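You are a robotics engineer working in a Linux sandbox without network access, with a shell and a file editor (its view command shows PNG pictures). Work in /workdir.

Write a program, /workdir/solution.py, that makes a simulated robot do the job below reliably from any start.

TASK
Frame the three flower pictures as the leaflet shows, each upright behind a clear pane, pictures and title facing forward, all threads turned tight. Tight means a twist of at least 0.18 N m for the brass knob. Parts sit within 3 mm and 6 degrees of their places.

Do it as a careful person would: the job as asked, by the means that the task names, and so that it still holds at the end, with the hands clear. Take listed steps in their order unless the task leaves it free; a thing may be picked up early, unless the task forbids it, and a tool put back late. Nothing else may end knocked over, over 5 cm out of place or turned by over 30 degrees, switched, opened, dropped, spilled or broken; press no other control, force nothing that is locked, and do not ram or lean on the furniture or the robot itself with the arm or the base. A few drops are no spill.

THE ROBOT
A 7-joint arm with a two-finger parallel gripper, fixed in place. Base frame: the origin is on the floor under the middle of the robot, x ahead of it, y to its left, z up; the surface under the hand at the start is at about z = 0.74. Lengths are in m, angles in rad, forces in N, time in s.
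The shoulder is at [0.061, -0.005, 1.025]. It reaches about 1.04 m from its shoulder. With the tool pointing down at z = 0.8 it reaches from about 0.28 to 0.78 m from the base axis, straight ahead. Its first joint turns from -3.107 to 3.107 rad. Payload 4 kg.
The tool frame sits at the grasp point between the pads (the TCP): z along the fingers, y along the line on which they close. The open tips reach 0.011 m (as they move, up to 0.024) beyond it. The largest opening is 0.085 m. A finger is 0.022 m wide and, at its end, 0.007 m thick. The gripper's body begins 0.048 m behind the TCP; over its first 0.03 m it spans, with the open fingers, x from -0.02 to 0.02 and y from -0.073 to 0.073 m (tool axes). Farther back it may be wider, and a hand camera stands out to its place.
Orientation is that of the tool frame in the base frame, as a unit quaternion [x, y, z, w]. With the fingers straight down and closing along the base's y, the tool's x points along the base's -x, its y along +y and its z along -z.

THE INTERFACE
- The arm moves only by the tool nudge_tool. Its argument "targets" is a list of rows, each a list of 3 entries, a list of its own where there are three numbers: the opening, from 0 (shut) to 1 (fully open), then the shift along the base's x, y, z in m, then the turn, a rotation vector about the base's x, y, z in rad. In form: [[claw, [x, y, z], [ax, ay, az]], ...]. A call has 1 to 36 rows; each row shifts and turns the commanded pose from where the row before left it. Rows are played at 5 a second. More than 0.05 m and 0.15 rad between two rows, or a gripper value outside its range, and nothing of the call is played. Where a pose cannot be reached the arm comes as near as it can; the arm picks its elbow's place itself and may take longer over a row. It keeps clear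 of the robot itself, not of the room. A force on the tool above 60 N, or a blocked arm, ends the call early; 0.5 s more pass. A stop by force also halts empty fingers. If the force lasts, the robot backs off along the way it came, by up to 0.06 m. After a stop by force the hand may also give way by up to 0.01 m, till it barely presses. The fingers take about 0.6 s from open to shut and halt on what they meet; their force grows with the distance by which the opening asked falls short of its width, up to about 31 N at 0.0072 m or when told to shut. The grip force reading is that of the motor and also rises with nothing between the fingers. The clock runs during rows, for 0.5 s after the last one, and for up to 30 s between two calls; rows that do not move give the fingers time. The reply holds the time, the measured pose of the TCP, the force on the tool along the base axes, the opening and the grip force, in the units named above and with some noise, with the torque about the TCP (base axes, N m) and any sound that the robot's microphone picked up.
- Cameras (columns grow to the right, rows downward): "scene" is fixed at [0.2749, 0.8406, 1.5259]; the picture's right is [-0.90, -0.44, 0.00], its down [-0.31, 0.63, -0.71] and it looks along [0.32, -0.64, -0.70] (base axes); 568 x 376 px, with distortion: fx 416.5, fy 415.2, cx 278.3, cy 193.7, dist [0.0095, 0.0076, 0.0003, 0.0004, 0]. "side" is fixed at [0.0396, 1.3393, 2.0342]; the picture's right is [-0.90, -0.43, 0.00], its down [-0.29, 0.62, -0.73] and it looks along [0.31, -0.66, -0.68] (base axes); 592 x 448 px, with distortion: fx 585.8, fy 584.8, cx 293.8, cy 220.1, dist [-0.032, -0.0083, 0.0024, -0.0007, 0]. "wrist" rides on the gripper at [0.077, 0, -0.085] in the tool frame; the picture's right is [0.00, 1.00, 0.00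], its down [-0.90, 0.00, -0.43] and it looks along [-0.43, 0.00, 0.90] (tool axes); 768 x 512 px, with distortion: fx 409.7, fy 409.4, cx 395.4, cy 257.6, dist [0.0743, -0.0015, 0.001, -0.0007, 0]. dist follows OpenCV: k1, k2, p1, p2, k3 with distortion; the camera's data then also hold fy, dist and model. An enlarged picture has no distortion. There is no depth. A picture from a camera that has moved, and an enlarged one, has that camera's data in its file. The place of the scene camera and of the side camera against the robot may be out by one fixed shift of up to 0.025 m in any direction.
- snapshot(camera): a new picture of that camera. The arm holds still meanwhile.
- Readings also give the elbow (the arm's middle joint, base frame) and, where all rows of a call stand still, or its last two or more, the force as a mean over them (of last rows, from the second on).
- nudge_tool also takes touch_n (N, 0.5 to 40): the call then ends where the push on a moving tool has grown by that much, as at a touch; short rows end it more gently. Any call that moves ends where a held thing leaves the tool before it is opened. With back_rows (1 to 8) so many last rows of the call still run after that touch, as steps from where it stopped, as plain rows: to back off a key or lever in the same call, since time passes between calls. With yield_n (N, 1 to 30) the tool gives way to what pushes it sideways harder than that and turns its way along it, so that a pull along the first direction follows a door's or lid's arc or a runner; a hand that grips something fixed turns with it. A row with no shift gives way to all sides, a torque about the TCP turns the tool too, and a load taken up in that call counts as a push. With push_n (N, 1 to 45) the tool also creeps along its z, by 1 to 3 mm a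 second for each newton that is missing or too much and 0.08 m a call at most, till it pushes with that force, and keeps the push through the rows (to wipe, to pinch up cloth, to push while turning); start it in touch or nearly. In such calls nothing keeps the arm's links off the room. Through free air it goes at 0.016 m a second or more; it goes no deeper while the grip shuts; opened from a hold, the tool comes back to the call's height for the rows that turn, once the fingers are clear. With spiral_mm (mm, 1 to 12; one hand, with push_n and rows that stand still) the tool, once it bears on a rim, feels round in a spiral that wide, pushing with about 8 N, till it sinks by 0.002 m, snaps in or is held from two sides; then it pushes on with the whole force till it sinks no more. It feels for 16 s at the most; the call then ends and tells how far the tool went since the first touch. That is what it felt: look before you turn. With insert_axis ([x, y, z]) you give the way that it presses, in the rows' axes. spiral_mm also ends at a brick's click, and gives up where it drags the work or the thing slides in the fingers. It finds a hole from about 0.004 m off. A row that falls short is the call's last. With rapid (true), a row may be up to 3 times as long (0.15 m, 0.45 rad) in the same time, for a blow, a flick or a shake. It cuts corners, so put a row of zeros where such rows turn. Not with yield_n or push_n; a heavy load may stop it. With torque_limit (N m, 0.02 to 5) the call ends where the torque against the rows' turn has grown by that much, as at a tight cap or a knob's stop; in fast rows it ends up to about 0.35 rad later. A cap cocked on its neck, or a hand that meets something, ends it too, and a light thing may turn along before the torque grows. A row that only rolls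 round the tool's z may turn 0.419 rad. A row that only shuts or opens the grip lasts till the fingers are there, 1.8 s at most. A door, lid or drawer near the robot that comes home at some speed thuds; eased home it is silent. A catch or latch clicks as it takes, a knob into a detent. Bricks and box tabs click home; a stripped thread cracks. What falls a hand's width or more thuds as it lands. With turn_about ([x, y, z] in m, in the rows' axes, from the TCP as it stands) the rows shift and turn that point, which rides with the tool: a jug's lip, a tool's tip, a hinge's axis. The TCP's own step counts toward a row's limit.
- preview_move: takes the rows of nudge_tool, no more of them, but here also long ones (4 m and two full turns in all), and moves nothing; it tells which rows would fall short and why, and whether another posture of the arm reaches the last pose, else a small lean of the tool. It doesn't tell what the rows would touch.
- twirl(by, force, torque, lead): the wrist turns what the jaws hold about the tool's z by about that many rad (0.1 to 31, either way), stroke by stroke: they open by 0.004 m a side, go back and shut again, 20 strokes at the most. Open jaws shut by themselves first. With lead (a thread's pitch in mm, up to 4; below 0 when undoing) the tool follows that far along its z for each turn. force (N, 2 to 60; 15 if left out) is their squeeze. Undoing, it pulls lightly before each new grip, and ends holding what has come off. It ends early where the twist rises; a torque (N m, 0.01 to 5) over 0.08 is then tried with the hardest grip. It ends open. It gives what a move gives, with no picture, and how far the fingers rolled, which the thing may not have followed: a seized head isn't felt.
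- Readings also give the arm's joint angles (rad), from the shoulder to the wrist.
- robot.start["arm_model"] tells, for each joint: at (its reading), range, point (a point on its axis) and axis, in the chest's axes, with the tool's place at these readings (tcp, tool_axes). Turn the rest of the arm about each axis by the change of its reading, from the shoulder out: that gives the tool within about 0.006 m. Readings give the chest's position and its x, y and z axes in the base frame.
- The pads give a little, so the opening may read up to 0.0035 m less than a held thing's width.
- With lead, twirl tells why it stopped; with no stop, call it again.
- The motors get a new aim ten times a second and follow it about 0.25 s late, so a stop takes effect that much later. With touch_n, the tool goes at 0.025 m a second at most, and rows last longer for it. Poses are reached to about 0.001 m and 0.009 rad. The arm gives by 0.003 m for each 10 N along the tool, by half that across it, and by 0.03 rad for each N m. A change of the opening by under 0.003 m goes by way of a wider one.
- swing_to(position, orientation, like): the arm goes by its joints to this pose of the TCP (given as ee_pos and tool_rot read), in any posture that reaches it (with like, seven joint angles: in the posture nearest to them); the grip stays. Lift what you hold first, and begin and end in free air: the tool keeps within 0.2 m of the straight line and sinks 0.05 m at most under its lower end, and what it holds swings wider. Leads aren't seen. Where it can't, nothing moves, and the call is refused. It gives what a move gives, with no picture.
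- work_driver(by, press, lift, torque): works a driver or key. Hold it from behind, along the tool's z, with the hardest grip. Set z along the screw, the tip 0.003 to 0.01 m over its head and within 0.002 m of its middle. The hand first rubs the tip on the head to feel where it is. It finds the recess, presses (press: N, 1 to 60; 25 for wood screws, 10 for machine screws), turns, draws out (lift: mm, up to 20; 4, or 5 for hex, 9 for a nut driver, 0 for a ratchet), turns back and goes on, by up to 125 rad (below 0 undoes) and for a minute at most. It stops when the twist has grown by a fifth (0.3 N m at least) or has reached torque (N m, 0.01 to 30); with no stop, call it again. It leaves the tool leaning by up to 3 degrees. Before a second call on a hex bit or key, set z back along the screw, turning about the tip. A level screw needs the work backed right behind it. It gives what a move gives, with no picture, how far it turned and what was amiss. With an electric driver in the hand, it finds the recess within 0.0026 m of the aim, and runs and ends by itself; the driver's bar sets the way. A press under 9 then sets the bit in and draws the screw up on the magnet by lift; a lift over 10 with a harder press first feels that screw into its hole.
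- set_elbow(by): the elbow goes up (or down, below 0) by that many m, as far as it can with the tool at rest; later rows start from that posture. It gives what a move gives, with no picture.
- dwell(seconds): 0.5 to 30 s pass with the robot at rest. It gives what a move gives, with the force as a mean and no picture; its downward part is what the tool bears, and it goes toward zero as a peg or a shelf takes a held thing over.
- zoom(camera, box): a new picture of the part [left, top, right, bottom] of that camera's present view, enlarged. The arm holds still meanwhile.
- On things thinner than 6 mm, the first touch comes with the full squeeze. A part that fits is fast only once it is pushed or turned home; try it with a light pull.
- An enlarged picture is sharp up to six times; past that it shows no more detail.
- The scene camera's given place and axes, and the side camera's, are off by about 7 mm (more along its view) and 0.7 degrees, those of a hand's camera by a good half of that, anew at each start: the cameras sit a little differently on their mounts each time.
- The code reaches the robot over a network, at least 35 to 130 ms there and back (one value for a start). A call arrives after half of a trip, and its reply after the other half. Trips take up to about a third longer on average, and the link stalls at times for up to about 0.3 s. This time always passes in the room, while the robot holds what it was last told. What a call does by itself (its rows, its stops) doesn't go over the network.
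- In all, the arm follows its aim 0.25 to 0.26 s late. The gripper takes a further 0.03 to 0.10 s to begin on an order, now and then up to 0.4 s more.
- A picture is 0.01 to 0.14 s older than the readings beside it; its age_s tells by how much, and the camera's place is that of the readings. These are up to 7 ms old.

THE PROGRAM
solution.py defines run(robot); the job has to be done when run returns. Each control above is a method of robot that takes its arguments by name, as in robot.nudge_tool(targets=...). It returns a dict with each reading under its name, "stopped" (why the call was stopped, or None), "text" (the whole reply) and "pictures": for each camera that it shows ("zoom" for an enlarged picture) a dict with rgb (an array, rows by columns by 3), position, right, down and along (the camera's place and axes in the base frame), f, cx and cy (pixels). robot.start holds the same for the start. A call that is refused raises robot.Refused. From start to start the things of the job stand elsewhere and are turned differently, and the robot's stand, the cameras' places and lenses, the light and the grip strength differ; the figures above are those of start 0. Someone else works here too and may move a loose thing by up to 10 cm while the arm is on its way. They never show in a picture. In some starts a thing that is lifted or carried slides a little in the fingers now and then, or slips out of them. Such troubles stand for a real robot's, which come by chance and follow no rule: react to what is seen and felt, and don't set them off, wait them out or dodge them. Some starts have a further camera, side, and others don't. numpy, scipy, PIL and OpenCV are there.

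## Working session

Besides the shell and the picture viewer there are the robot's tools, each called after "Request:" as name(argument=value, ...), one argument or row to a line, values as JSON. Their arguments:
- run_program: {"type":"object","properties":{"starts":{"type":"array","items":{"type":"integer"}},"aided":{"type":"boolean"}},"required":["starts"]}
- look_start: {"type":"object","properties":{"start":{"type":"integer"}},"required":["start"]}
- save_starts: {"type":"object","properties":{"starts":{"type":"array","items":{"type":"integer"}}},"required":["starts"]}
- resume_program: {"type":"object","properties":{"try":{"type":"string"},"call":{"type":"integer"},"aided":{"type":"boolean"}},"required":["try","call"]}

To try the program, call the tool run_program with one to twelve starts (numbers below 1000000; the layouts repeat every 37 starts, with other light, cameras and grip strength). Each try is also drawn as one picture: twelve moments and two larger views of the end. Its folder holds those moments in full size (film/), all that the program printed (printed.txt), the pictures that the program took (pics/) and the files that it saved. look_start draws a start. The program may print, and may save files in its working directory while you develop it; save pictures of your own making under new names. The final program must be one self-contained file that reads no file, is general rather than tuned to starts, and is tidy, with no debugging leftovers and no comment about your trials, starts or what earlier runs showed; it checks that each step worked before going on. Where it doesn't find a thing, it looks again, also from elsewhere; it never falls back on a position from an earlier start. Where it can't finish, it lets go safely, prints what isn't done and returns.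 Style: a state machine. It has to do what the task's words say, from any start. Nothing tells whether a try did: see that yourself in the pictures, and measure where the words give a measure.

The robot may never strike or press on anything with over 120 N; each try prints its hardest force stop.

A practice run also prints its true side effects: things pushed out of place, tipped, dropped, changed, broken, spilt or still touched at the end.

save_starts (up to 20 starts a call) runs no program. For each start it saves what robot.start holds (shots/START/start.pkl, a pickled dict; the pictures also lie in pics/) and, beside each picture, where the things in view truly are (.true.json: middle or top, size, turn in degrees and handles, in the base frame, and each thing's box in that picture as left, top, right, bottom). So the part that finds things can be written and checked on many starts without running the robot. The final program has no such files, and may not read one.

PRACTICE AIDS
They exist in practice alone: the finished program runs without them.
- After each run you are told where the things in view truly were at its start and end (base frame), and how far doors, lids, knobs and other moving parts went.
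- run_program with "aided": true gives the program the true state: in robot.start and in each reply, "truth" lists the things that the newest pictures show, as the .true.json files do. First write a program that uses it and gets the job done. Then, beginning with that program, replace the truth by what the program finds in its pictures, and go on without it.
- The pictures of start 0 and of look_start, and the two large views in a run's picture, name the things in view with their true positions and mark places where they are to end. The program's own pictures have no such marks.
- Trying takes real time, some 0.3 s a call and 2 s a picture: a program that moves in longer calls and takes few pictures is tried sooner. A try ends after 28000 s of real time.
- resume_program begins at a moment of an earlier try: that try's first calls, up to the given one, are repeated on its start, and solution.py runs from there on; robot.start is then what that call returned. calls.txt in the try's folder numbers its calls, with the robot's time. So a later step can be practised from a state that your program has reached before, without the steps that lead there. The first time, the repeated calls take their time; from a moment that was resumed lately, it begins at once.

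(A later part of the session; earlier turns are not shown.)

```bash
cd /workdir && wc -l src/*.py && cat src/a_geometry.py src/b_shapes.py
```

```text
   178 src/a_geometry.py
   227 src/b_shapes.py
   278 src/c_vision.py
   246 src/d_arm.py
   476 src/e_room.py
   248 src/f_plan.py
   605 src/g_job.py
  2258 total
"""Builds the standing frame: posts, pictures, panes, top rail, knobs and title plate.

Poses are 4 x 4 matrices in the base frame unless said otherwise. The foot's frame has its origin
under the middle of its row of rods, x to the back, y to the left and z up. The board's frame is
that of the foot where the foot belongs, and a part's frame has these same axes when the part sits
in its place.
"""
import copy
import functools
import itertools
from collections import Counter
from dataclasses import dataclass, replace

import cv2
import numpy as np
from scipy.spatial.transform import Rotation

X, Y, Z = np.eye(3)


# ---------------------------------------------------------------------------------- poses

def unit(v):
    return v / np.maximum(np.linalg.norm(v, axis=-1, keepdims=True), 1e-12)


def pose(position=(0, 0, 0), rotation=None):
    matrix = np.eye(4)
    matrix[:3, 3] = position
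    if rotation is not None:
        matrix[:3, :3] = rotation
    return matrix


def rotation_of(vector):
    return cv2.Rodrigues(np.asarray(vector, float))[0]


def turn(axis, degrees):
    return pose(rotation=rotation_of(np.radians(degrees) * axis))


def twist(six):
    return pose(six[:3], rotation_of(six[3:]))


def inverse(a):
    return pose(-a[:3, :3].T @ a[:3, 3], a[:3, :3].T)


def apply(a, points):
    return points @ a[:3, :3].T + a[:3, 3]


def shifted(a, by):
    return pose(a[:3, 3] + by, a[:3, :3])


def turn_between(a, b):
    return Rotation.from_matrix(b[:3, :3] @ a[:3, :3].T).as_rotvec()


def distance(a, b):
    return float(np.linalg.norm(b[:3, 3] - a[:3, 3]))


def angle(a, b):
    return float(np.linalg.norm(turn_between(a, b)))


# ---------------------------------------------------------------------------------- boxes

@dataclass
class Boxes:
    """Oriented boxes: middles (n, 3), axes in columns (n, 3, 3) and half sizes (n, 3)."""
    middle: np.ndarray
    axes: np.ndarray
    half: np.ndarray

    @staticmethod
    def spanning(*spans):
        """From (x0, x1, y0, y1, z0, z1) for each box."""
        s = np.array(spans, float).reshape(-1, 3, 2)
        return Boxes(s.mean(2), np.tile(np.eye(3), (len(s), 1, 1)), np.abs(s[..., 1] - s[..., 0]) / 2)

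    @staticmethod
    def of_size(size):
        return Boxes(np.zeros((1, 3)), np.eye(3)[None], np.array([size]) / 2)

    def __add__(self, other):
        return Boxes(np.vstack([self.middle, other.middle]), np.vstack([self.axes, other.axes]),
                     np.vstack([self.half, other.half]))

    def __getitem__(self, which):
        return Boxes(self.middle[which], self.axes[which], self.half[which])

    def at(self, poses):
        """The boxes moved to a pose, or to each of several."""
        a = np.reshape(poses, (-1, 1, 4, 4))
        middle = (a[..., :3, :3] @ self.middle[..., None])[..., 0] + a[..., :3, 3]
        return Boxes(middle.reshape(-1, 3), (a[..., :3, :3] @ self.axes).reshape(-1, 3, 3), np.tile(self.half, (len(a), 1)))

    def grown(self, by):
        return Boxes(self.middle, self.axes, np.maximum(self.half + by, 1e-4))

    def corners(self):
        signs = np.array(list(itertools.product((-1, 1), repeat=3)))
        return self.middle[:, None] + np.einsum("nij,nkj->nki", self.axes, signs * self.half[:, None])

    def apart_from(self, where):
        """Without the box that has its middle at this pose."""
        return self[np.linalg.norm(self.middle - where[:3, 3], axis=1) > 0.002]

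    def hold(self, points):
        """Which points lie inside a box."""
        local = np.einsum("nij,nki->nkj", self.axes, points - self.middle[:, None])
        return np.any(np.all(np.abs(local) < self.half[:, None], axis=2), axis=0)

    def hide(self, eye, points):
        """Which points lie behind or inside a box, seen from the eye."""
        starts = np.einsum("nij,ni->nj", self.axes, eye - self.middle)[..., None]
        rays = self.axes.transpose(0, 2, 1) @ (points - eye).T + 1e-12
        middles, halves = -starts / rays, self.half[..., None] / np.abs(rays)
        enter, leave = (middles - halves).max(1), (middles + halves).min(1)
        return np.any((enter < leave) & (enter < 1) & (enter > 0), axis=0)

    def gap(self, other, most=0.03):
        """The least gap to other boxes, up to most, by separating axes; below 0 where they overlap."""
        offset = other.middle[None] - self.middle[:, None]
        mine, theirs = (np.einsum("nij,nj->ni", np.abs(b.axes), b.half) for b in (self, other))
        i, j = np.nonzero((np.abs(offset) - mine[:, None] - theirs).max(2) < most)
        if len(i) == 0:
            return most
        a, b = self.axes[i].transpose(0, 2, 1), other.axes[j].transpose(0, 2, 1)
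        across = a[:, :, None, [1, 2, 0]] * b[:, None, :, [2, 0, 1]] - a[:, :, None, [2, 0, 1]] * b[:, None, :, [1, 2, 0]]
        axes = np.concatenate([a, b, unit(across.reshape(-1, 9, 3) + 1e-9)], 1)
        apart = np.abs(axes @ offset[i, j][..., None]) - np.abs(axes @ self.axes[i]) @ self.half[i][..., None] \
            - np.abs(axes @ other.axes[j]) @ other.half[j][..., None]
        return min(most, float(apart.max(1).min()))

    def clear_of(self, other, margin):
        return self.gap(other, margin) >= margin


NO_BOXES = Boxes.spanning()


# ---------------------------------------------------------------------------------- outlines
# An outline has one row for each point: place (3), tangent (3) and the radius by which a round
# surface stands off that place, to the left or the right as seen.

def line(a, b, step=0.004, radius=0.0):
    a, b = np.array(a, float), np.array(b, float)
    count = max(2, round(np.linalg.norm(b - a) / step))
    points = a + (np.arange(count)[:, None] + 0.5) / count * (b - a)
    return np.c_[points, np.tile(unit(b - a), (count, 1)), np.full(count, radius)]


def circle(middle, radius, count=16):
    t = np.arange(count) * 2 * np.pi / count
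    return np.c_[middle + radius * np.c_[np.cos(t), np.sin(t), 0 * t], -np.sin(t), np.cos(t), 0 * t, 0 * t]


def rectangle(x0, x1, y0, y1, z, step=0.004):
    corners = [(x0, y0, z), (x1, y0, z), (x1, y1, z), (x0, y1, z)]
    return np.vstack([line(corners[i - 1], corners[i], step) for i in range(4)])


def cuboid(size, step=0.004):
    x, y, z = np.array(size) / 2
    return np.vstack([rectangle(-x, x, -y, y, s * z, step) for s in (-1, 1)]
                     + [line((s * x, t * y, -z), (s * x, t * y, z), step) for s in (-1, 1) for t in (-1, 1)])


def cylinder(x, y, z0, z1, radius, step=0.004):
    return np.vstack([line((x, y, z0), (x, y, z1), step, s * radius) for s in (-1, 1)])


# ---------------------------------------------------------------------------------- the hand

FULL_OPENING = 0.085
CAMERA = pose((0.0769, 0, -0.0845), np.column_stack([Y, unit(np.array([-0.902, 0, -0.431])),
                                                   unit(np.array([-0.431, 0, 0.902]))]))


def tip_reach(opening):
    """How far the finger tips stand beyond the TCP."""
    return np.sqrt(0.05715 ** 2 - (opening / 2 - 0.005) ** 2) - 0.0321


@functools.lru_cache(64)
def hand(opening, spare=0.0):
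    """The gripper with its camera, in the tool frame, with room to spare round all but the finger tips."""
    tip, half, fingers, links = tip_reach(opening), opening / 2, [], []
    for s in (-1, 1):
        fingers += [(-0.011, 0.011, s * half, s * (half + 0.0075), tip - 0.038, tip),
                    (-0.009, 0.009, s * half, s * (half + 0.0135), tip - 0.040, tip - 0.007)]
        links += [(-0.020, 0.020, s * (half + 0.001 + spare), s * (half + 0.034), tip - 0.070, tip - 0.036)]
    knuckle = 0.062 + 0.165 * opening
    return Boxes.spanning(*fingers) + Boxes.spanning(
        *links, (-0.020, 0.020, -knuckle, knuckle, -0.100, -0.047),
        (-0.038, 0.038, -0.038, 0.038, -0.260, -0.075),
        (-0.055, -0.031, -0.017, 0.017, -0.124, -0.084),
        (0.066, 0.099, -0.022, 0.022, -0.137, -0.087),
        (0.000, 0.079, -0.045, 0.045, -0.173, -0.137),
        (-0.055, 0.055, -0.055, 0.055, -0.370, -0.260)).grown(spare)


def finger_outline(opening):
    """The edges of the pads that the wrist camera sees, in the tool frame."""
    tip, half, lines = tip_reach(opening), opening / 2, []
    for s in (-1, 1):
        inner, outer = s * (half + 0.0015), s * (half + 0.0068)
        lines += [line((0.011, y, tip - 0.036), (0.011, y, tip - 0.008), 0.003) for y in (inner, outer)]
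        lines += [line((x, inner + s * 0.001, z), (x, outer - s * 0.001, z), 0.0008)
                  for x, z in ((0.011, tip - 0.038), (0.0095, tip - 0.0015))]
        lines += [line((-0.011, s * half, tip - 0.02), (-0.011, s * half, tip - 0.006), 0.003),
                  line((-0.006, s * half, tip), (0.006, s * half, tip), 0.003)]
    return np.vstack(lines)


# ---------------------------------------------------------------------------------- board, foot and leaflet

@dataclass(eq=False)
class Shape:
    outline: np.ndarray
    solid: Boxes


def stand_spans(stands, half_length, height):
    return [(x - 0.008, x + 0.008, y - half_length, y + half_length, 0, height) for x, y in stands]


def tops(spans):
    return np.vstack([rectangle(*span[:4], span[5]) for span in spans])


BOARD_SPAN = (-0.230, 0.110, -0.410, 0.410)
TABLE_LEVEL = -0.012
GROUND = Boxes.spanning((-0.8, 0.8, -1, 1, -0.2, TABLE_LEVEL), (*BOARD_SPAN, -0.1, 0))
TALL_STANDS = [(-0.18, 0.27), (-0.07, 0.34), (0.04, 0.26), (-0.04, -0.29), (0.015, -0.29), (0.07, -0.29)]
LOW_STANDS = [(-0.18, 0.10)]
STAND_SPANS = stand_spans(TALL_STANDS, 0.045, 0.014) + stand_spans(LOW_STANDS, 0.040, 0.007)
STANDS = Boxes.spanning(*STAND_SPANS)
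BOARD_EDGE = rectangle(*BOARD_SPAN, -0.0003, 0.01)
BOARD = Shape(np.vstack([BOARD_EDGE, tops(STAND_SPANS)]), NO_BOXES)

FOOT_SPAN = (-0.0498, 0.0338, -0.1695, 0.1695)
ROD_Y, ROD_TOP, PIN_Y, PIN_TOP, ROD_RADIUS = 0.144, 0.158, 0.048, 0.090, 0.003
RODS = [(s * y, top) for s in (-1, 1) for y, top in ((ROD_Y, ROD_TOP), (PIN_Y, PIN_TOP))]
SLOT_X = -0.038
RIB_SPANS = [(s * 0.0157, s * 0.020, -0.16, 0.16, 0.02, 0.0257) for s in (-1, 1)] \
    + [(SLOT_X - 0.006, SLOT_X + 0.006, -0.04, 0.04, 0.02, 0.026)]
FOOT_BODY = Boxes.spanning((*FOOT_SPAN, 0, 0.02), *RIB_SPANS,
                           *[(-ROD_RADIUS, ROD_RADIUS, y - ROD_RADIUS, y + ROD_RADIUS, 0, top) for y, top in RODS])
PLAIN_FOOT = Shape(np.vstack([rectangle(*FOOT_SPAN, 0.019)]
                             + [cylinder(0, y, 0.03, top - 0.01, ROD_RADIUS) for y, top in RODS]),
                   Boxes.spanning((*FOOT_SPAN, 0, 0.0188)))
FOOT = Shape(np.vstack([PLAIN_FOOT.outline, tops(RIB_SPANS)]
                       + [cylinder(0, y, top - 0.009, top - 0.002, ROD_RADIUS, 0.001) for y, top in RODS]
                       + [circle(np.array([0, y, top]), 0.002, 8) for y, top in RODS]), PLAIN_FOOT.solid)
PLAIN_FIXTURE = Shape(np.vstack([PLAIN_FOOT.outline, BOARD_EDGE]), FOOT.solid)
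FIXTURE = Shape(np.vstack([FOOT.outline, BOARD.outline]), FOOT.solid)

LEAFLET_SPAN = (0.0, 0.297, -0.21, 0.21)    # x runs up the page from the middle of its lower edge
LEAFLET_LEAN = pose((0, 0, -0.005)) @ turn(Y, -60)
LEAFLET = Shape(rectangle(*LEAFLET_SPAN, 0, 0.01), Boxes.spanning((*LEAFLET_SPAN, -0.1, -0.001)))


# ---------------------------------------------------------------------------------- the parts

HALF_TURNS = [pose(), turn(Z, 180), turn(Y, 180), turn(X, 180)]


@dataclass(eq=False)
class Grasp:
    tool: np.ndarray        # the tool's pose in the part's frame
    width: float
    tilt: float             # degrees between the fingers and the part's down, above 0 with the camera on top
    cost: float
    play: float = 0.016     # by which the fingers open wider than the part
    press: float = 0.0      # how much deeper the fingers go unless they touch what the part lies on

    @property
    def opening(self):
        return min(FULL_OPENING, self.width + self.play)


@dataclass(eq=False)
class Kind(Shape):
    name: str
    stuff: str
    size: np.ndarray
    grasps: list
    tilts: tuple            # pairs of tilt and cost for setting the part in; low where the camera sees its lower end
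    alike: list             # the turns that leave the part as it is
    lies: list              # the turns in which it can lie on the board
    stands: list = ()       # where on the board it can stand in a slot instead
    slot_depth: float = 0.0
    fall: float = 0.0       # how far it may slide into its place when let go

    def tilt_cost(self, grasp):
        return np.interp(grasp.tilt, *zip(*self.tilts), left=np.inf, right=np.inf)

    @property
    def lower_end(self):
        return -self.size[2] / 2 * Z


def grasps_across(closing, width, points, depths=((0.007, 0.0), (0.003, 0.5))):
    """Grasps all round a closing axis: the pads reach by each depth beyond each point. Both come with a cost."""
    grasps = []
    for degrees, side in itertools.product(range(-180, 180, 5), (1, -1)):
        rotation = turn(side * closing, degrees)[:3, :3] @ np.column_stack([np.cross(Z, side * closing),
                                                                            side * closing, -Z])
        tilt = round(np.degrees(np.arctan2(rotation[2, 0], -rotation[2, 2])))
        for (point, cost), (depth, extra) in itertools.product(points, depths):
            tool = pose(point - (tip_reach(width) - depth) * rotation[:, 2], rotation)
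            grasps.append(Grasp(tool, width, tilt, cost + extra))
    return grasps


def block(name, stuff, size, outlines, **fields):
    return Kind(np.vstack(outlines), Boxes.of_size(size), name, stuff, np.array(size), **fields)


def sheet(name, stuff, width, height, margin=0.0, **fields):
    """A thin upright part, held by its side edges near the top. The print on its front leaves a margin."""
    outline = cuboid((0.003, width, height), 0.003)
    outline[outline[:, 0] < -0.00149, 1] *= 1 - 2 * margin / width
    ends = (1, -1) if len(fields["alike"]) > 1 else (1,)
    points = [(end * (height / 2 - down) * Z, cost) for end in ends
              for down, cost in ((0.005, 0), (0.001, 0.4), (-0.002, 0.9))]
    return block(name, stuff, (0.003, width, height), [outline], grasps=grasps_across(Y, width, points, ((0.007, 0.0),)),
                 lies=[turn(Y, 90), turn(Y, -90)], **fields)


def knob():
    head, neck = 0.0126, 0.0075
    outline = np.vstack([circle(0.015 * Z, 0.006, 12), circle(0.0115 * Z, head, 24), circle(0.0025 * Z, head, 24),
                         circle(-0.015 * Z, neck), cylinder(0, 0, 0.0025, 0.0115, head, 0.003),
                         cylinder(0, 0, -0.015, -0.002, neck, 0.003)])
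    spokes = Boxes.spanning(*[(-0.92 * r, 0.92 * r, -0.38 * r, 0.38 * r, z0, z1)
                              for r, z0, z1 in ((head, 0.0025, 0.0115), (neck, -0.015, 0.0145))])
    spins = [turn(Z, degrees) for degrees in range(0, 360, 30)]
    grasps = [Grasp(spin @ g.tool, g.width, g.tilt, g.cost) for spin in spins[:6]
              for g in grasps_across(Y, 0.025, [(0.006 * Z, 0)])]
    return Kind(outline, spokes.at([turn(Z, degrees) for degrees in (0, 45, 90, 135)]), "knob", "brass",
                np.array([0.025, 0.025, 0.030]), grasps, tilts=((-20, 1.5), (-10, 0.3), (0, 0), (10, 0.3), (20, 1.5)),
                alike=spins, lies=[pose(), turn(Y, 72)])


POST_POINTS = [(z * Z, cost) for z, cost in ((0.042, 0), (0.02, 0.3), (0, 0.5), (-0.02, 0.3), (-0.042, 0))]
POST = block("post", "walnut", (0.028, 0.022, 0.114), alike=HALF_TURNS,
             lies=[pose(), turn(X, 90), turn(X, 90) @ turn(Z, 90)],
             grasps=grasps_across(Y, 0.022, POST_POINTS) + grasps_across(X, 0.028, POST_POINTS),
             tilts=((-50, 1.5), (-20, 0.7), (0, 0.2), (15, 0.2), (25, 0.8), (45, 0.8), (55, 0), (65, 0), (75, 0.8), (90, 2)),
             outlines=[cuboid((0.028, 0.014, 0.114), 0.002)] + [circle(s * 0.057 * Z, 0.0035) for s in (-1, 1)]
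             + [line((x, y, -0.053), (x, y, 0.053), 0.003) for x in (-0.014, 0.014) for y in (-0.011, 0.011)])
TALL_SHEET = dict(width=0.081, height=0.112, stands=TALL_STANDS, slot_depth=0.014, fall=0.055,
                  tilts=((-45, 1.2), (-15, 0.6), (0, 0.4), (15, 0.2), (25, 0.2), (35, 1.5), (50, 1.5), (55, 0.2), (60, 0),
                         (70, 0.8), (90, 1.5)))
FERN, ROSE, POPPY = (sheet(f"{name} picture", "card", alike=[pose()], margin=margin, **TALL_SHEET)
                     for name, margin in (("fern", 0.0002), ("rose", 0.0002), ("poppy", 0.0006)))
PANE = sheet("pane", "acrylic", alike=HALF_TURNS, **TALL_SHEET)
PLATE = sheet("title plate", "brass", 0.070, 0.022, alike=[pose()], stands=LOW_STANDS, slot_depth=0.007,
              tilts=((25, 2), (45, 0.5), (55, 0), (65, 0), (75, 1)))
RAIL = block("top rail", "walnut", (0.032, 0.324, 0.014), alike=HALF_TURNS[:2], lies=[pose()],
             grasps=grasps_across(X, 0.032, [((0, y, 0.003), 12 * abs(y)) for y in (0, -0.03, 0.03, -0.06, 0.06)],
                                  ((0.006, 0.0), (0.002, 0.2), (-0.002, 0.4), (-0.005, 1.0))),
             tilts=((-45, 3), (30, 3), (45, 1.5), (55, 0)),
             outlines=[cuboid((0.032, 0.324, 0.014), 0.003)] + [circle(np.array([0, s * ROD_Y, 0.007]), 0.0043) for s in (-1, 1)])
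KNOB = knob()

# The pictures' fronts in 6 x 5 patches: warmth, then purple, from top to bottom and from one side to the middle.
FRONTS = {kind: np.take(front, (0, 1, 2, 1, 0), axis=2).transpose(1, 2, 0) / 10 for kind, front in (
    (FERN, (((-3, -4, -8), (-3, -5, -7), (-3, -6, -6), (-3, -6, -6), (-3, -6, -5), (-2, -4, -3)),
            ((2, 0, -7), (2, -2, -6), (2, -4, -4), (1, -5, -4), (0, -5, -2), (1, -2, -1)))),
    (ROSE, (((3, 0, -1), (4, -1, 0), (4, -1, 0), (4, 1, -1), (4, 2, 1), (3, 2, -3)),
            ((-3, 4, 7), (-3, 9, 10), (-3, 9, 10), (-4, 3, 7), (-5, -9, -3), (-3, -6, -4)))),
    (POPPY, (((-8, 2, 4), (-7, 8, 7), (-4, 9, 8), (-7, -2, 8), (-7, -6, -6), (-6, -7, -6)),
             ((-2, -2, 0), (-1, 0, 5), (-2, 0, 6), (-2, -1, -1), (-2, -6, -2), (-1, -4, -4)))))}


@dataclass(eq=False)
class Place:
    """Where a part goes, in the foot's frame; entry is how far above it the part begins to engage."""
    kind: Kind
    pose: np.ndarray
    entry: float

    def seats(self, target, where):
        """Whether a part at this pose has gone in; a knob has once it sits on its thread."""
        return np.all(np.abs(where - target)[:3, 3] < (0.003, 0.003, 0.008 if self.kind is KNOB else 0.003))


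BAYS = (0.096, 0.0, -0.096)     # from the viewer's left
PLACES = ([Place(POST, pose((0, y, 0.077)), top - 0.02) for y, top in sorted(RODS, reverse=True)]
          + [Place(kind, pose((0.0065, y, 0.076)), 0.114) for kind, y in zip((FERN, ROSE, POPPY), BAYS)]
          + [Place(PANE, pose((-0.0065, y, 0.076)), 0.114) for y in BAYS]
          + [Place(RAIL, pose((0, 0, 0.141)), ROD_TOP - 0.134)]
          + [Place(KNOB, pose((0, s * ROD_Y, 0.163)), ROD_TOP - 0.148) for s in (1, -1)]
          + [Place(PLATE, pose((SLOT_X, 0, 0.031)), 0.006)])
```

```bash
cd /workdir && cat src/f_plan.py
```

```text
# ---------------------------------------------------------------------------------- planning

STANDOFF = 0.07         # from here the hand looks at a part before it goes in
LIFT = 0.03
NARROW_PLAY = 0.006     # for the fingers, where a part lies close to something
REGRASP_COST = 1.5
EARLY_COST = 1.0
TROUBLE_COST = 1.2      # of a pose of the tool like one at which a step has failed


@dataclass(eq=False)
class Transfer:
    """One pick and put: with the part seen as turned by alike, the hand takes it by grasp and brings it to target."""
    part: Part
    alike: np.ndarray
    grasp: Grasp
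    target: np.ndarray
    place: Place            # None where the part is only put down
    fall: float
    cost: float

    @property
    def pick(self):
        return self.part.pose @ self.alike @ self.grasp.tool

    @property
    def entry(self):
        return self.place.entry if self.place else self.part.kind.slot_depth * (abs(self.target[2, 2]) > 0.5)


def backed(tool, by):
    return tool @ pose(-by * Z)


class Planner:
    """Chooses among the grasps for one part."""

    def __init__(self, arm, room, part, troubles=(), grasps=None):
        self.arm, self.room, self.part, self.kind, self.troubles = arm, room, part, part.kind, troubles
        self.obstacles = room.obstacles(part)
        self.grasps = grasps or self.kind.grasps
        self.tools = np.array([g.tool for g in self.grasps])
        self.costs = np.array([g.cost for g in self.grasps])
        self.checked = {}

    def strain(self, where, rise, among=slice(None)):
        tools = where @ self.tools[among]
        strain = np.max([self.arm.strain(t) for t in (tools, backed(tools, STANDOFF), pose(rise * Z) @ tools)], axis=0)
        return strain + sum(TROUBLE_COST * ((np.abs(tools - trouble) * (1, 1, 1, 8)).max((1, 2)) < 0.2)
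                            for trouble in self.troubles)

    def has_room(self, where, index):
        """Whether the hand can come and go for this grasp."""
        key = (where.tobytes(), index)
        if key not in self.checked:
            grasp = self.grasps[index]
            tool, spare = where @ grasp.tool, 0.4 * (grasp.play - NARROW_PLAY)
            poses = [backed(tool, by) for by in (0, 0.02, 0.045, STANDOFF)] + [shifted(tool, LIFT * Z)]
            self.checked[key] = (hand(grasp.width, spare).at(tool).clear_of(self.obstacles, 0.0012)
                                 and hand(grasp.opening, spare).at(poses).clear_of(self.obstacles, 0.0012)
                                 and hand(grasp.opening, 0.001).at(grasp.tool).clear_of(self.kind.solid, 0.0012))
        return self.checked[key]

    def endings(self, place):
        """The grasps that can set the part into its place, the best first: their indices, costs and the part's falls."""
        target = self.room.target(place)
        costs = self.costs + [self.kind.tilt_cost(g) for g in self.grasps] + self.strain(target, place.entry + 0.035)
        falls = np.full(len(costs), np.inf)
        for index in np.flatnonzero(np.isfinite(costs)):
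            falls[index] = next((fall for fall in np.arange(0, self.kind.fall + 0.001, 0.004)
                                 if self.has_room(shifted(target, (fall - 0.002) * Z), index)), np.inf)
        costs += 8 * falls
        indices = np.argsort(costs)[:np.isfinite(costs).sum()]
        return indices, costs[indices], falls[indices]

    def best(self, where, indices, costs):
        """The cheapest of these grasps with which the part can be taken from where: (cost, alike, rank)."""
        totals = np.array([costs + self.strain(where @ alike, LIFT, indices) for alike in self.kind.alike])
        for flat in np.argsort(totals, axis=None)[:np.isfinite(totals).sum()]:
            which, rank = np.unravel_index(flat, totals.shape)
            if self.has_room(where @ self.kind.alike[which], indices[rank]):
                return totals[which, rank], self.kind.alike[which], rank
        return np.inf, None, None

    def transfer(self, place):
        """The next pick and put towards the place: straight there, or by way of a spot for a new grip."""
        indices, costs, falls = self.endings(place)
        cost, alike, rank = self.best(self.part.pose, indices, costs)
        straight = None if alike is None else Transfer(self.part, alike, self.grasps[indices[rank]],
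                                                       self.room.target(place), place, falls[rank], cost)
        if cost < costs.min(initial=np.inf) + REGRASP_COST:
            return straight
        return self.detour(self.onward(place), cost) or straight

    def onward(self, place):
        """A function that tells what it costs to bring the part from a spot to its place, or the least that it can."""
        indices, costs, _ = self.endings(place)

        def cost(spot, least):
            if least:
                return min(np.min(costs + self.strain(spot @ alike, LIFT, indices), initial=np.inf) for alike in self.kind.alike)
            return self.best(spot, indices, costs)[0]
        return cost

    def detour(self, onward, limit=np.inf):
        """The pick and put to the spot that is best with the cost of going on from it, if that is under the limit."""
        strains = self.strain(self.part.pose, LIFT)
        firsts = np.array([i for i in np.flatnonzero(np.isfinite(strains)) if self.has_room(self.part.pose, i)], int)
        options, chosen = [], None
        for spot, extra in self.room.spots(self.part) if len(firsts) else ():
            first = self.costs[firsts] + strains[firsts] + self.strain(spot, LIFT, firsts) + REGRASP_COST + extra
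            options.append((first.min() + onward(spot, True), first, spot))
        for bound, first, spot in sorted(options, key=lambda option: option[0])[:80]:
            if bound >= limit - 0.1:
                break
            rank = next((r for r in np.argsort(first)[:np.isfinite(first).sum()] if self.has_room(spot, firsts[r])), None)
            total = np.inf if rank is None else first[rank] + onward(spot, False)
            if total < limit:
                limit, chosen = total, Transfer(self.part, pose(), self.grasps[firsts[rank]], spot, None, 0.0, total)
        return chosen

    def parking(self):
        """The best spot for putting the part down with the first grasp, or None."""
        options = [(extra + self.strain(spot, LIFT)[0] + 2 * distance(spot, self.arm.pose), spot)
                   for spot, extra in self.room.spots(self.part)]
        return next((spot for cost, spot in sorted(options, key=lambda option: option[0])
                     if np.isfinite(cost) and self.has_room(spot, 0)), None)


@functools.cache
def shallow_grasps(kind):
    """Grasps for a sheet that lies on something: the leading corners of the pads only just take its side edges."""
    half, width, grasps = kind.size[2] / 2, kind.size[1], []
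    edge = np.arange(-half, half, 0.0005)[:, None] * Z
    points = [(z * Z, 0) for z in (half - 0.012, half - 0.018, 0, 0.018 - half, 0.012 - half)]
    for grasp, depth in itertools.product(grasps_across(Y, width, points, ((0, 0),)), (0.003, 0.0002, -0.0008)):
        along, _, inward = grasp.tool[0, :3]
        tool = shifted(grasp.tool, (depth - 0.011 * abs(along)) * np.sign(inward) * X)
        x, _, z = apply(inverse(tool), edge).T
        contact = 0.0005 * np.sum((np.abs(x) < 0.011) & (z < tip_reach(width) + max(0.0015 - depth, 0)))
        if abs(inward) > 0.7 and grasp.tilt % 10 == 0 and contact >= 0.0025:
            grasps.append(Grasp(tool, width, grasp.tilt, 1 + 0.003 / contact - 150 * depth, NARROW_PLAY, 0.0055 - depth))
    return grasps


def awkward_grasps(part):
    """For a part that the usual grasps cannot get at: narrow ones, and ones that only serve to take it elsewhere."""
    kind = part.kind
    grasps = [replace(grasp, play=NARROW_PLAY, cost=grasp.cost + 1) for grasp in kind.grasps]
    if kind.stands:
        return kind.grasps + grasps + shallow_grasps(kind)
    along, up = np.eye(3)[kind.size.argmax()], np.eye(3)[np.abs(part.pose[2, :3]).argmax()]
    if kind not in (RAIL, POST) or along @ up:
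        return grasps
    up = up * np.sign(part.pose[2, :3] @ up)
    across = np.cross(along, up)
    length, width, height = (abs(kind.size @ axis) for axis in (along, across, up))
    for cant, side, tilt in itertools.product((0, -9, 9, -17, 17), (1, -1), range(-60, 61, 10)):
        rotation = (turn(along, cant) @ turn(across, tilt))[:3, :3] @ np.column_stack([side * along, side * across, -up])
        down, slant = apply(turn(along, cant), -up), abs(np.sin(np.radians(cant)))
        level = (width * slant + height * up @ down) / 2 - 0.011 * abs(np.sin(np.radians(tilt)))
        for shift, depth, play in itertools.product(np.linspace(-0.3, 0.3, 7), (0.0035, 0.006, 0.009), (NARROW_PLAY, 0.011)):
            if depth > 0.004 or abs(tilt) <= 10:
                tips = shift * length * along + (level + depth) * down
                cost = 1 + 0.01 / depth + 0.01 / play + 5 * slant + 20 * length * abs(shift) + abs(tilt) / 100
                grasps.append(Grasp(pose(tips - tip_reach(width) * rotation[:, 2], rotation),
                                    width + 0.6 * height * slant, np.inf, cost, play))
    return grasps


def next_transfer(arm, room, place, troubles):
    """The best pick and put towards filling the place. For a sheet that may be one that only leaves it better placed."""
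    parts = room.loose(place.kind)
    for awkward in (False, True):
        options = [Planner(arm, room, part, troubles, awkward and awkward_grasps(part)).transfer(place)
                   for part in parts if not part.unread]
        if any(options):
            return min(filter(None, options), key=lambda option: option.cost)

    def prospect(spot, least):
        hidden = place.kind is not PANE and spot[:3, 0] @ (Z - room.board[:3, 0]) > 0.5
        return 6 * hidden + 3 * abs(spot[2, 0])
    options = (Planner(arm, room, part, troubles, awkward_grasps(part)).detour(prospect) for part in parts if part.kind.stands)
    return next(filter(None, options), None)


def early_transfer(arm, room, troubles):
    """A pick and put for a part that the hand could hardly get at once the frame stands before it, or None."""
    for part in room.loose(RAIL, KNOB):
        place = next(place for place in PLACES if place.kind is part.kind)
        later = Planner(arm, room.before(place), part)
        plan = later.transfer(place)
        transfer = Planner(arm, room, part, troubles).detour(later.onward(place), plan.cost - EARLY_COST if plan else np.inf)
        if transfer is None and plan is None:
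            transfer = Planner(arm, room, part, troubles, awkward_grasps(part)).detour(later.onward(place))
        if transfer:
            return transfer
    return None


# ---------------------------------------------------------------------------------- places to look from

def camera_over(frame, point, away, bearing, tilt):
    """The tool pose from which the wrist camera looks at a point; bearing and tilt are taken in the frame."""
    rotation = (frame @ turn(Z, bearing) @ turn(Y, -tilt))[:3, :3] @ FORWARD
    camera = pose(rotation=rotation) @ CAMERA
    return pose(point - away * camera[:3, 2] - camera[:3, 3], rotation)


def stance(arm, obstacles, frame, point, away, bearing, tilt):
    """The easy pose that comes nearest to looking at a point of the frame in this way."""
    options = []
    for farther, aside, steeper in itertools.product((0, -0.05, 0.05), range(-60, 61, 15), range(-45, 46, 15)):
        tool = camera_over(frame, apply(frame, np.array(point)), away + farther, bearing + aside, tilt - steeper)
        options.append((abs(farther) / 0.1 + abs(aside) / 40 + abs(steeper) / 40 + arm.strain(tool), tool))
    for cost, tool in sorted(options, key=lambda option: option[0]):
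        if np.isfinite(cost) and hand(arm.claw).at(tool).clear_of(obstacles, 0.02):
            return tool
    raise Setback("there is no place to look from")


def shown(view, points, normals, blockers):
    """Which of these patches a view shows from near enough and squarely enough."""
    rays = view.eye - points
    good = (np.linalg.norm(rays, axis=1) < 0.55) & (np.sum(unit(rays) * normals, 1) > 0.5)
    good &= view.inside(view.project(points), 30)
    good[good] = view.sees(points[good], blockers + view.hand.grown(0.004))
    return good


def vantage(arm, room, obstacles, views, points, normals, weights):
    """The easy pose from which the wrist camera shows most of what the views so far have missed."""
    random, blockers = np.random.default_rng(len(views)), room.blockers()
    weights = weights * 0.25 ** sum(shown(view, points, normals, blockers) for view in views)
    ahead, options = unit((room.board[:3, 3] - arm.shoulder)[:2]), []
    for point in points[random.choice(len(points), 400, p=weights / weights.sum())]:
        bearing = np.degrees(np.arctan2(*(point - arm.shoulder)[1::-1])) + random.uniform(-70, 70)
        tool = camera_over(pose(), point, random.uniform(0.25, 0.42), bearing, random.uniform(-15, 75))
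        tool = tool @ pose(-random.uniform(0, 0.1) * X)
        strain, facing = arm.strain(tool), unit((backed(tool, arm.hand_length)[:3, 3] - arm.shoulder)[:2]) @ ahead
        if strain < 1 and facing > 0.3 and hand(arm.claw).at(tool).clear_of(obstacles, 0.02):
            gain = weights[shown(arm.last_view.moved_to(tool), points, normals, blockers)].sum()
            options.append((gain * (1 - 0.4 * strain - 0.3 * distance(tool, arm.pose)), tool))
    if not options:
        raise Setback("there is no place to look from")
    return max(options, key=lambda option: option[0])[1]
```

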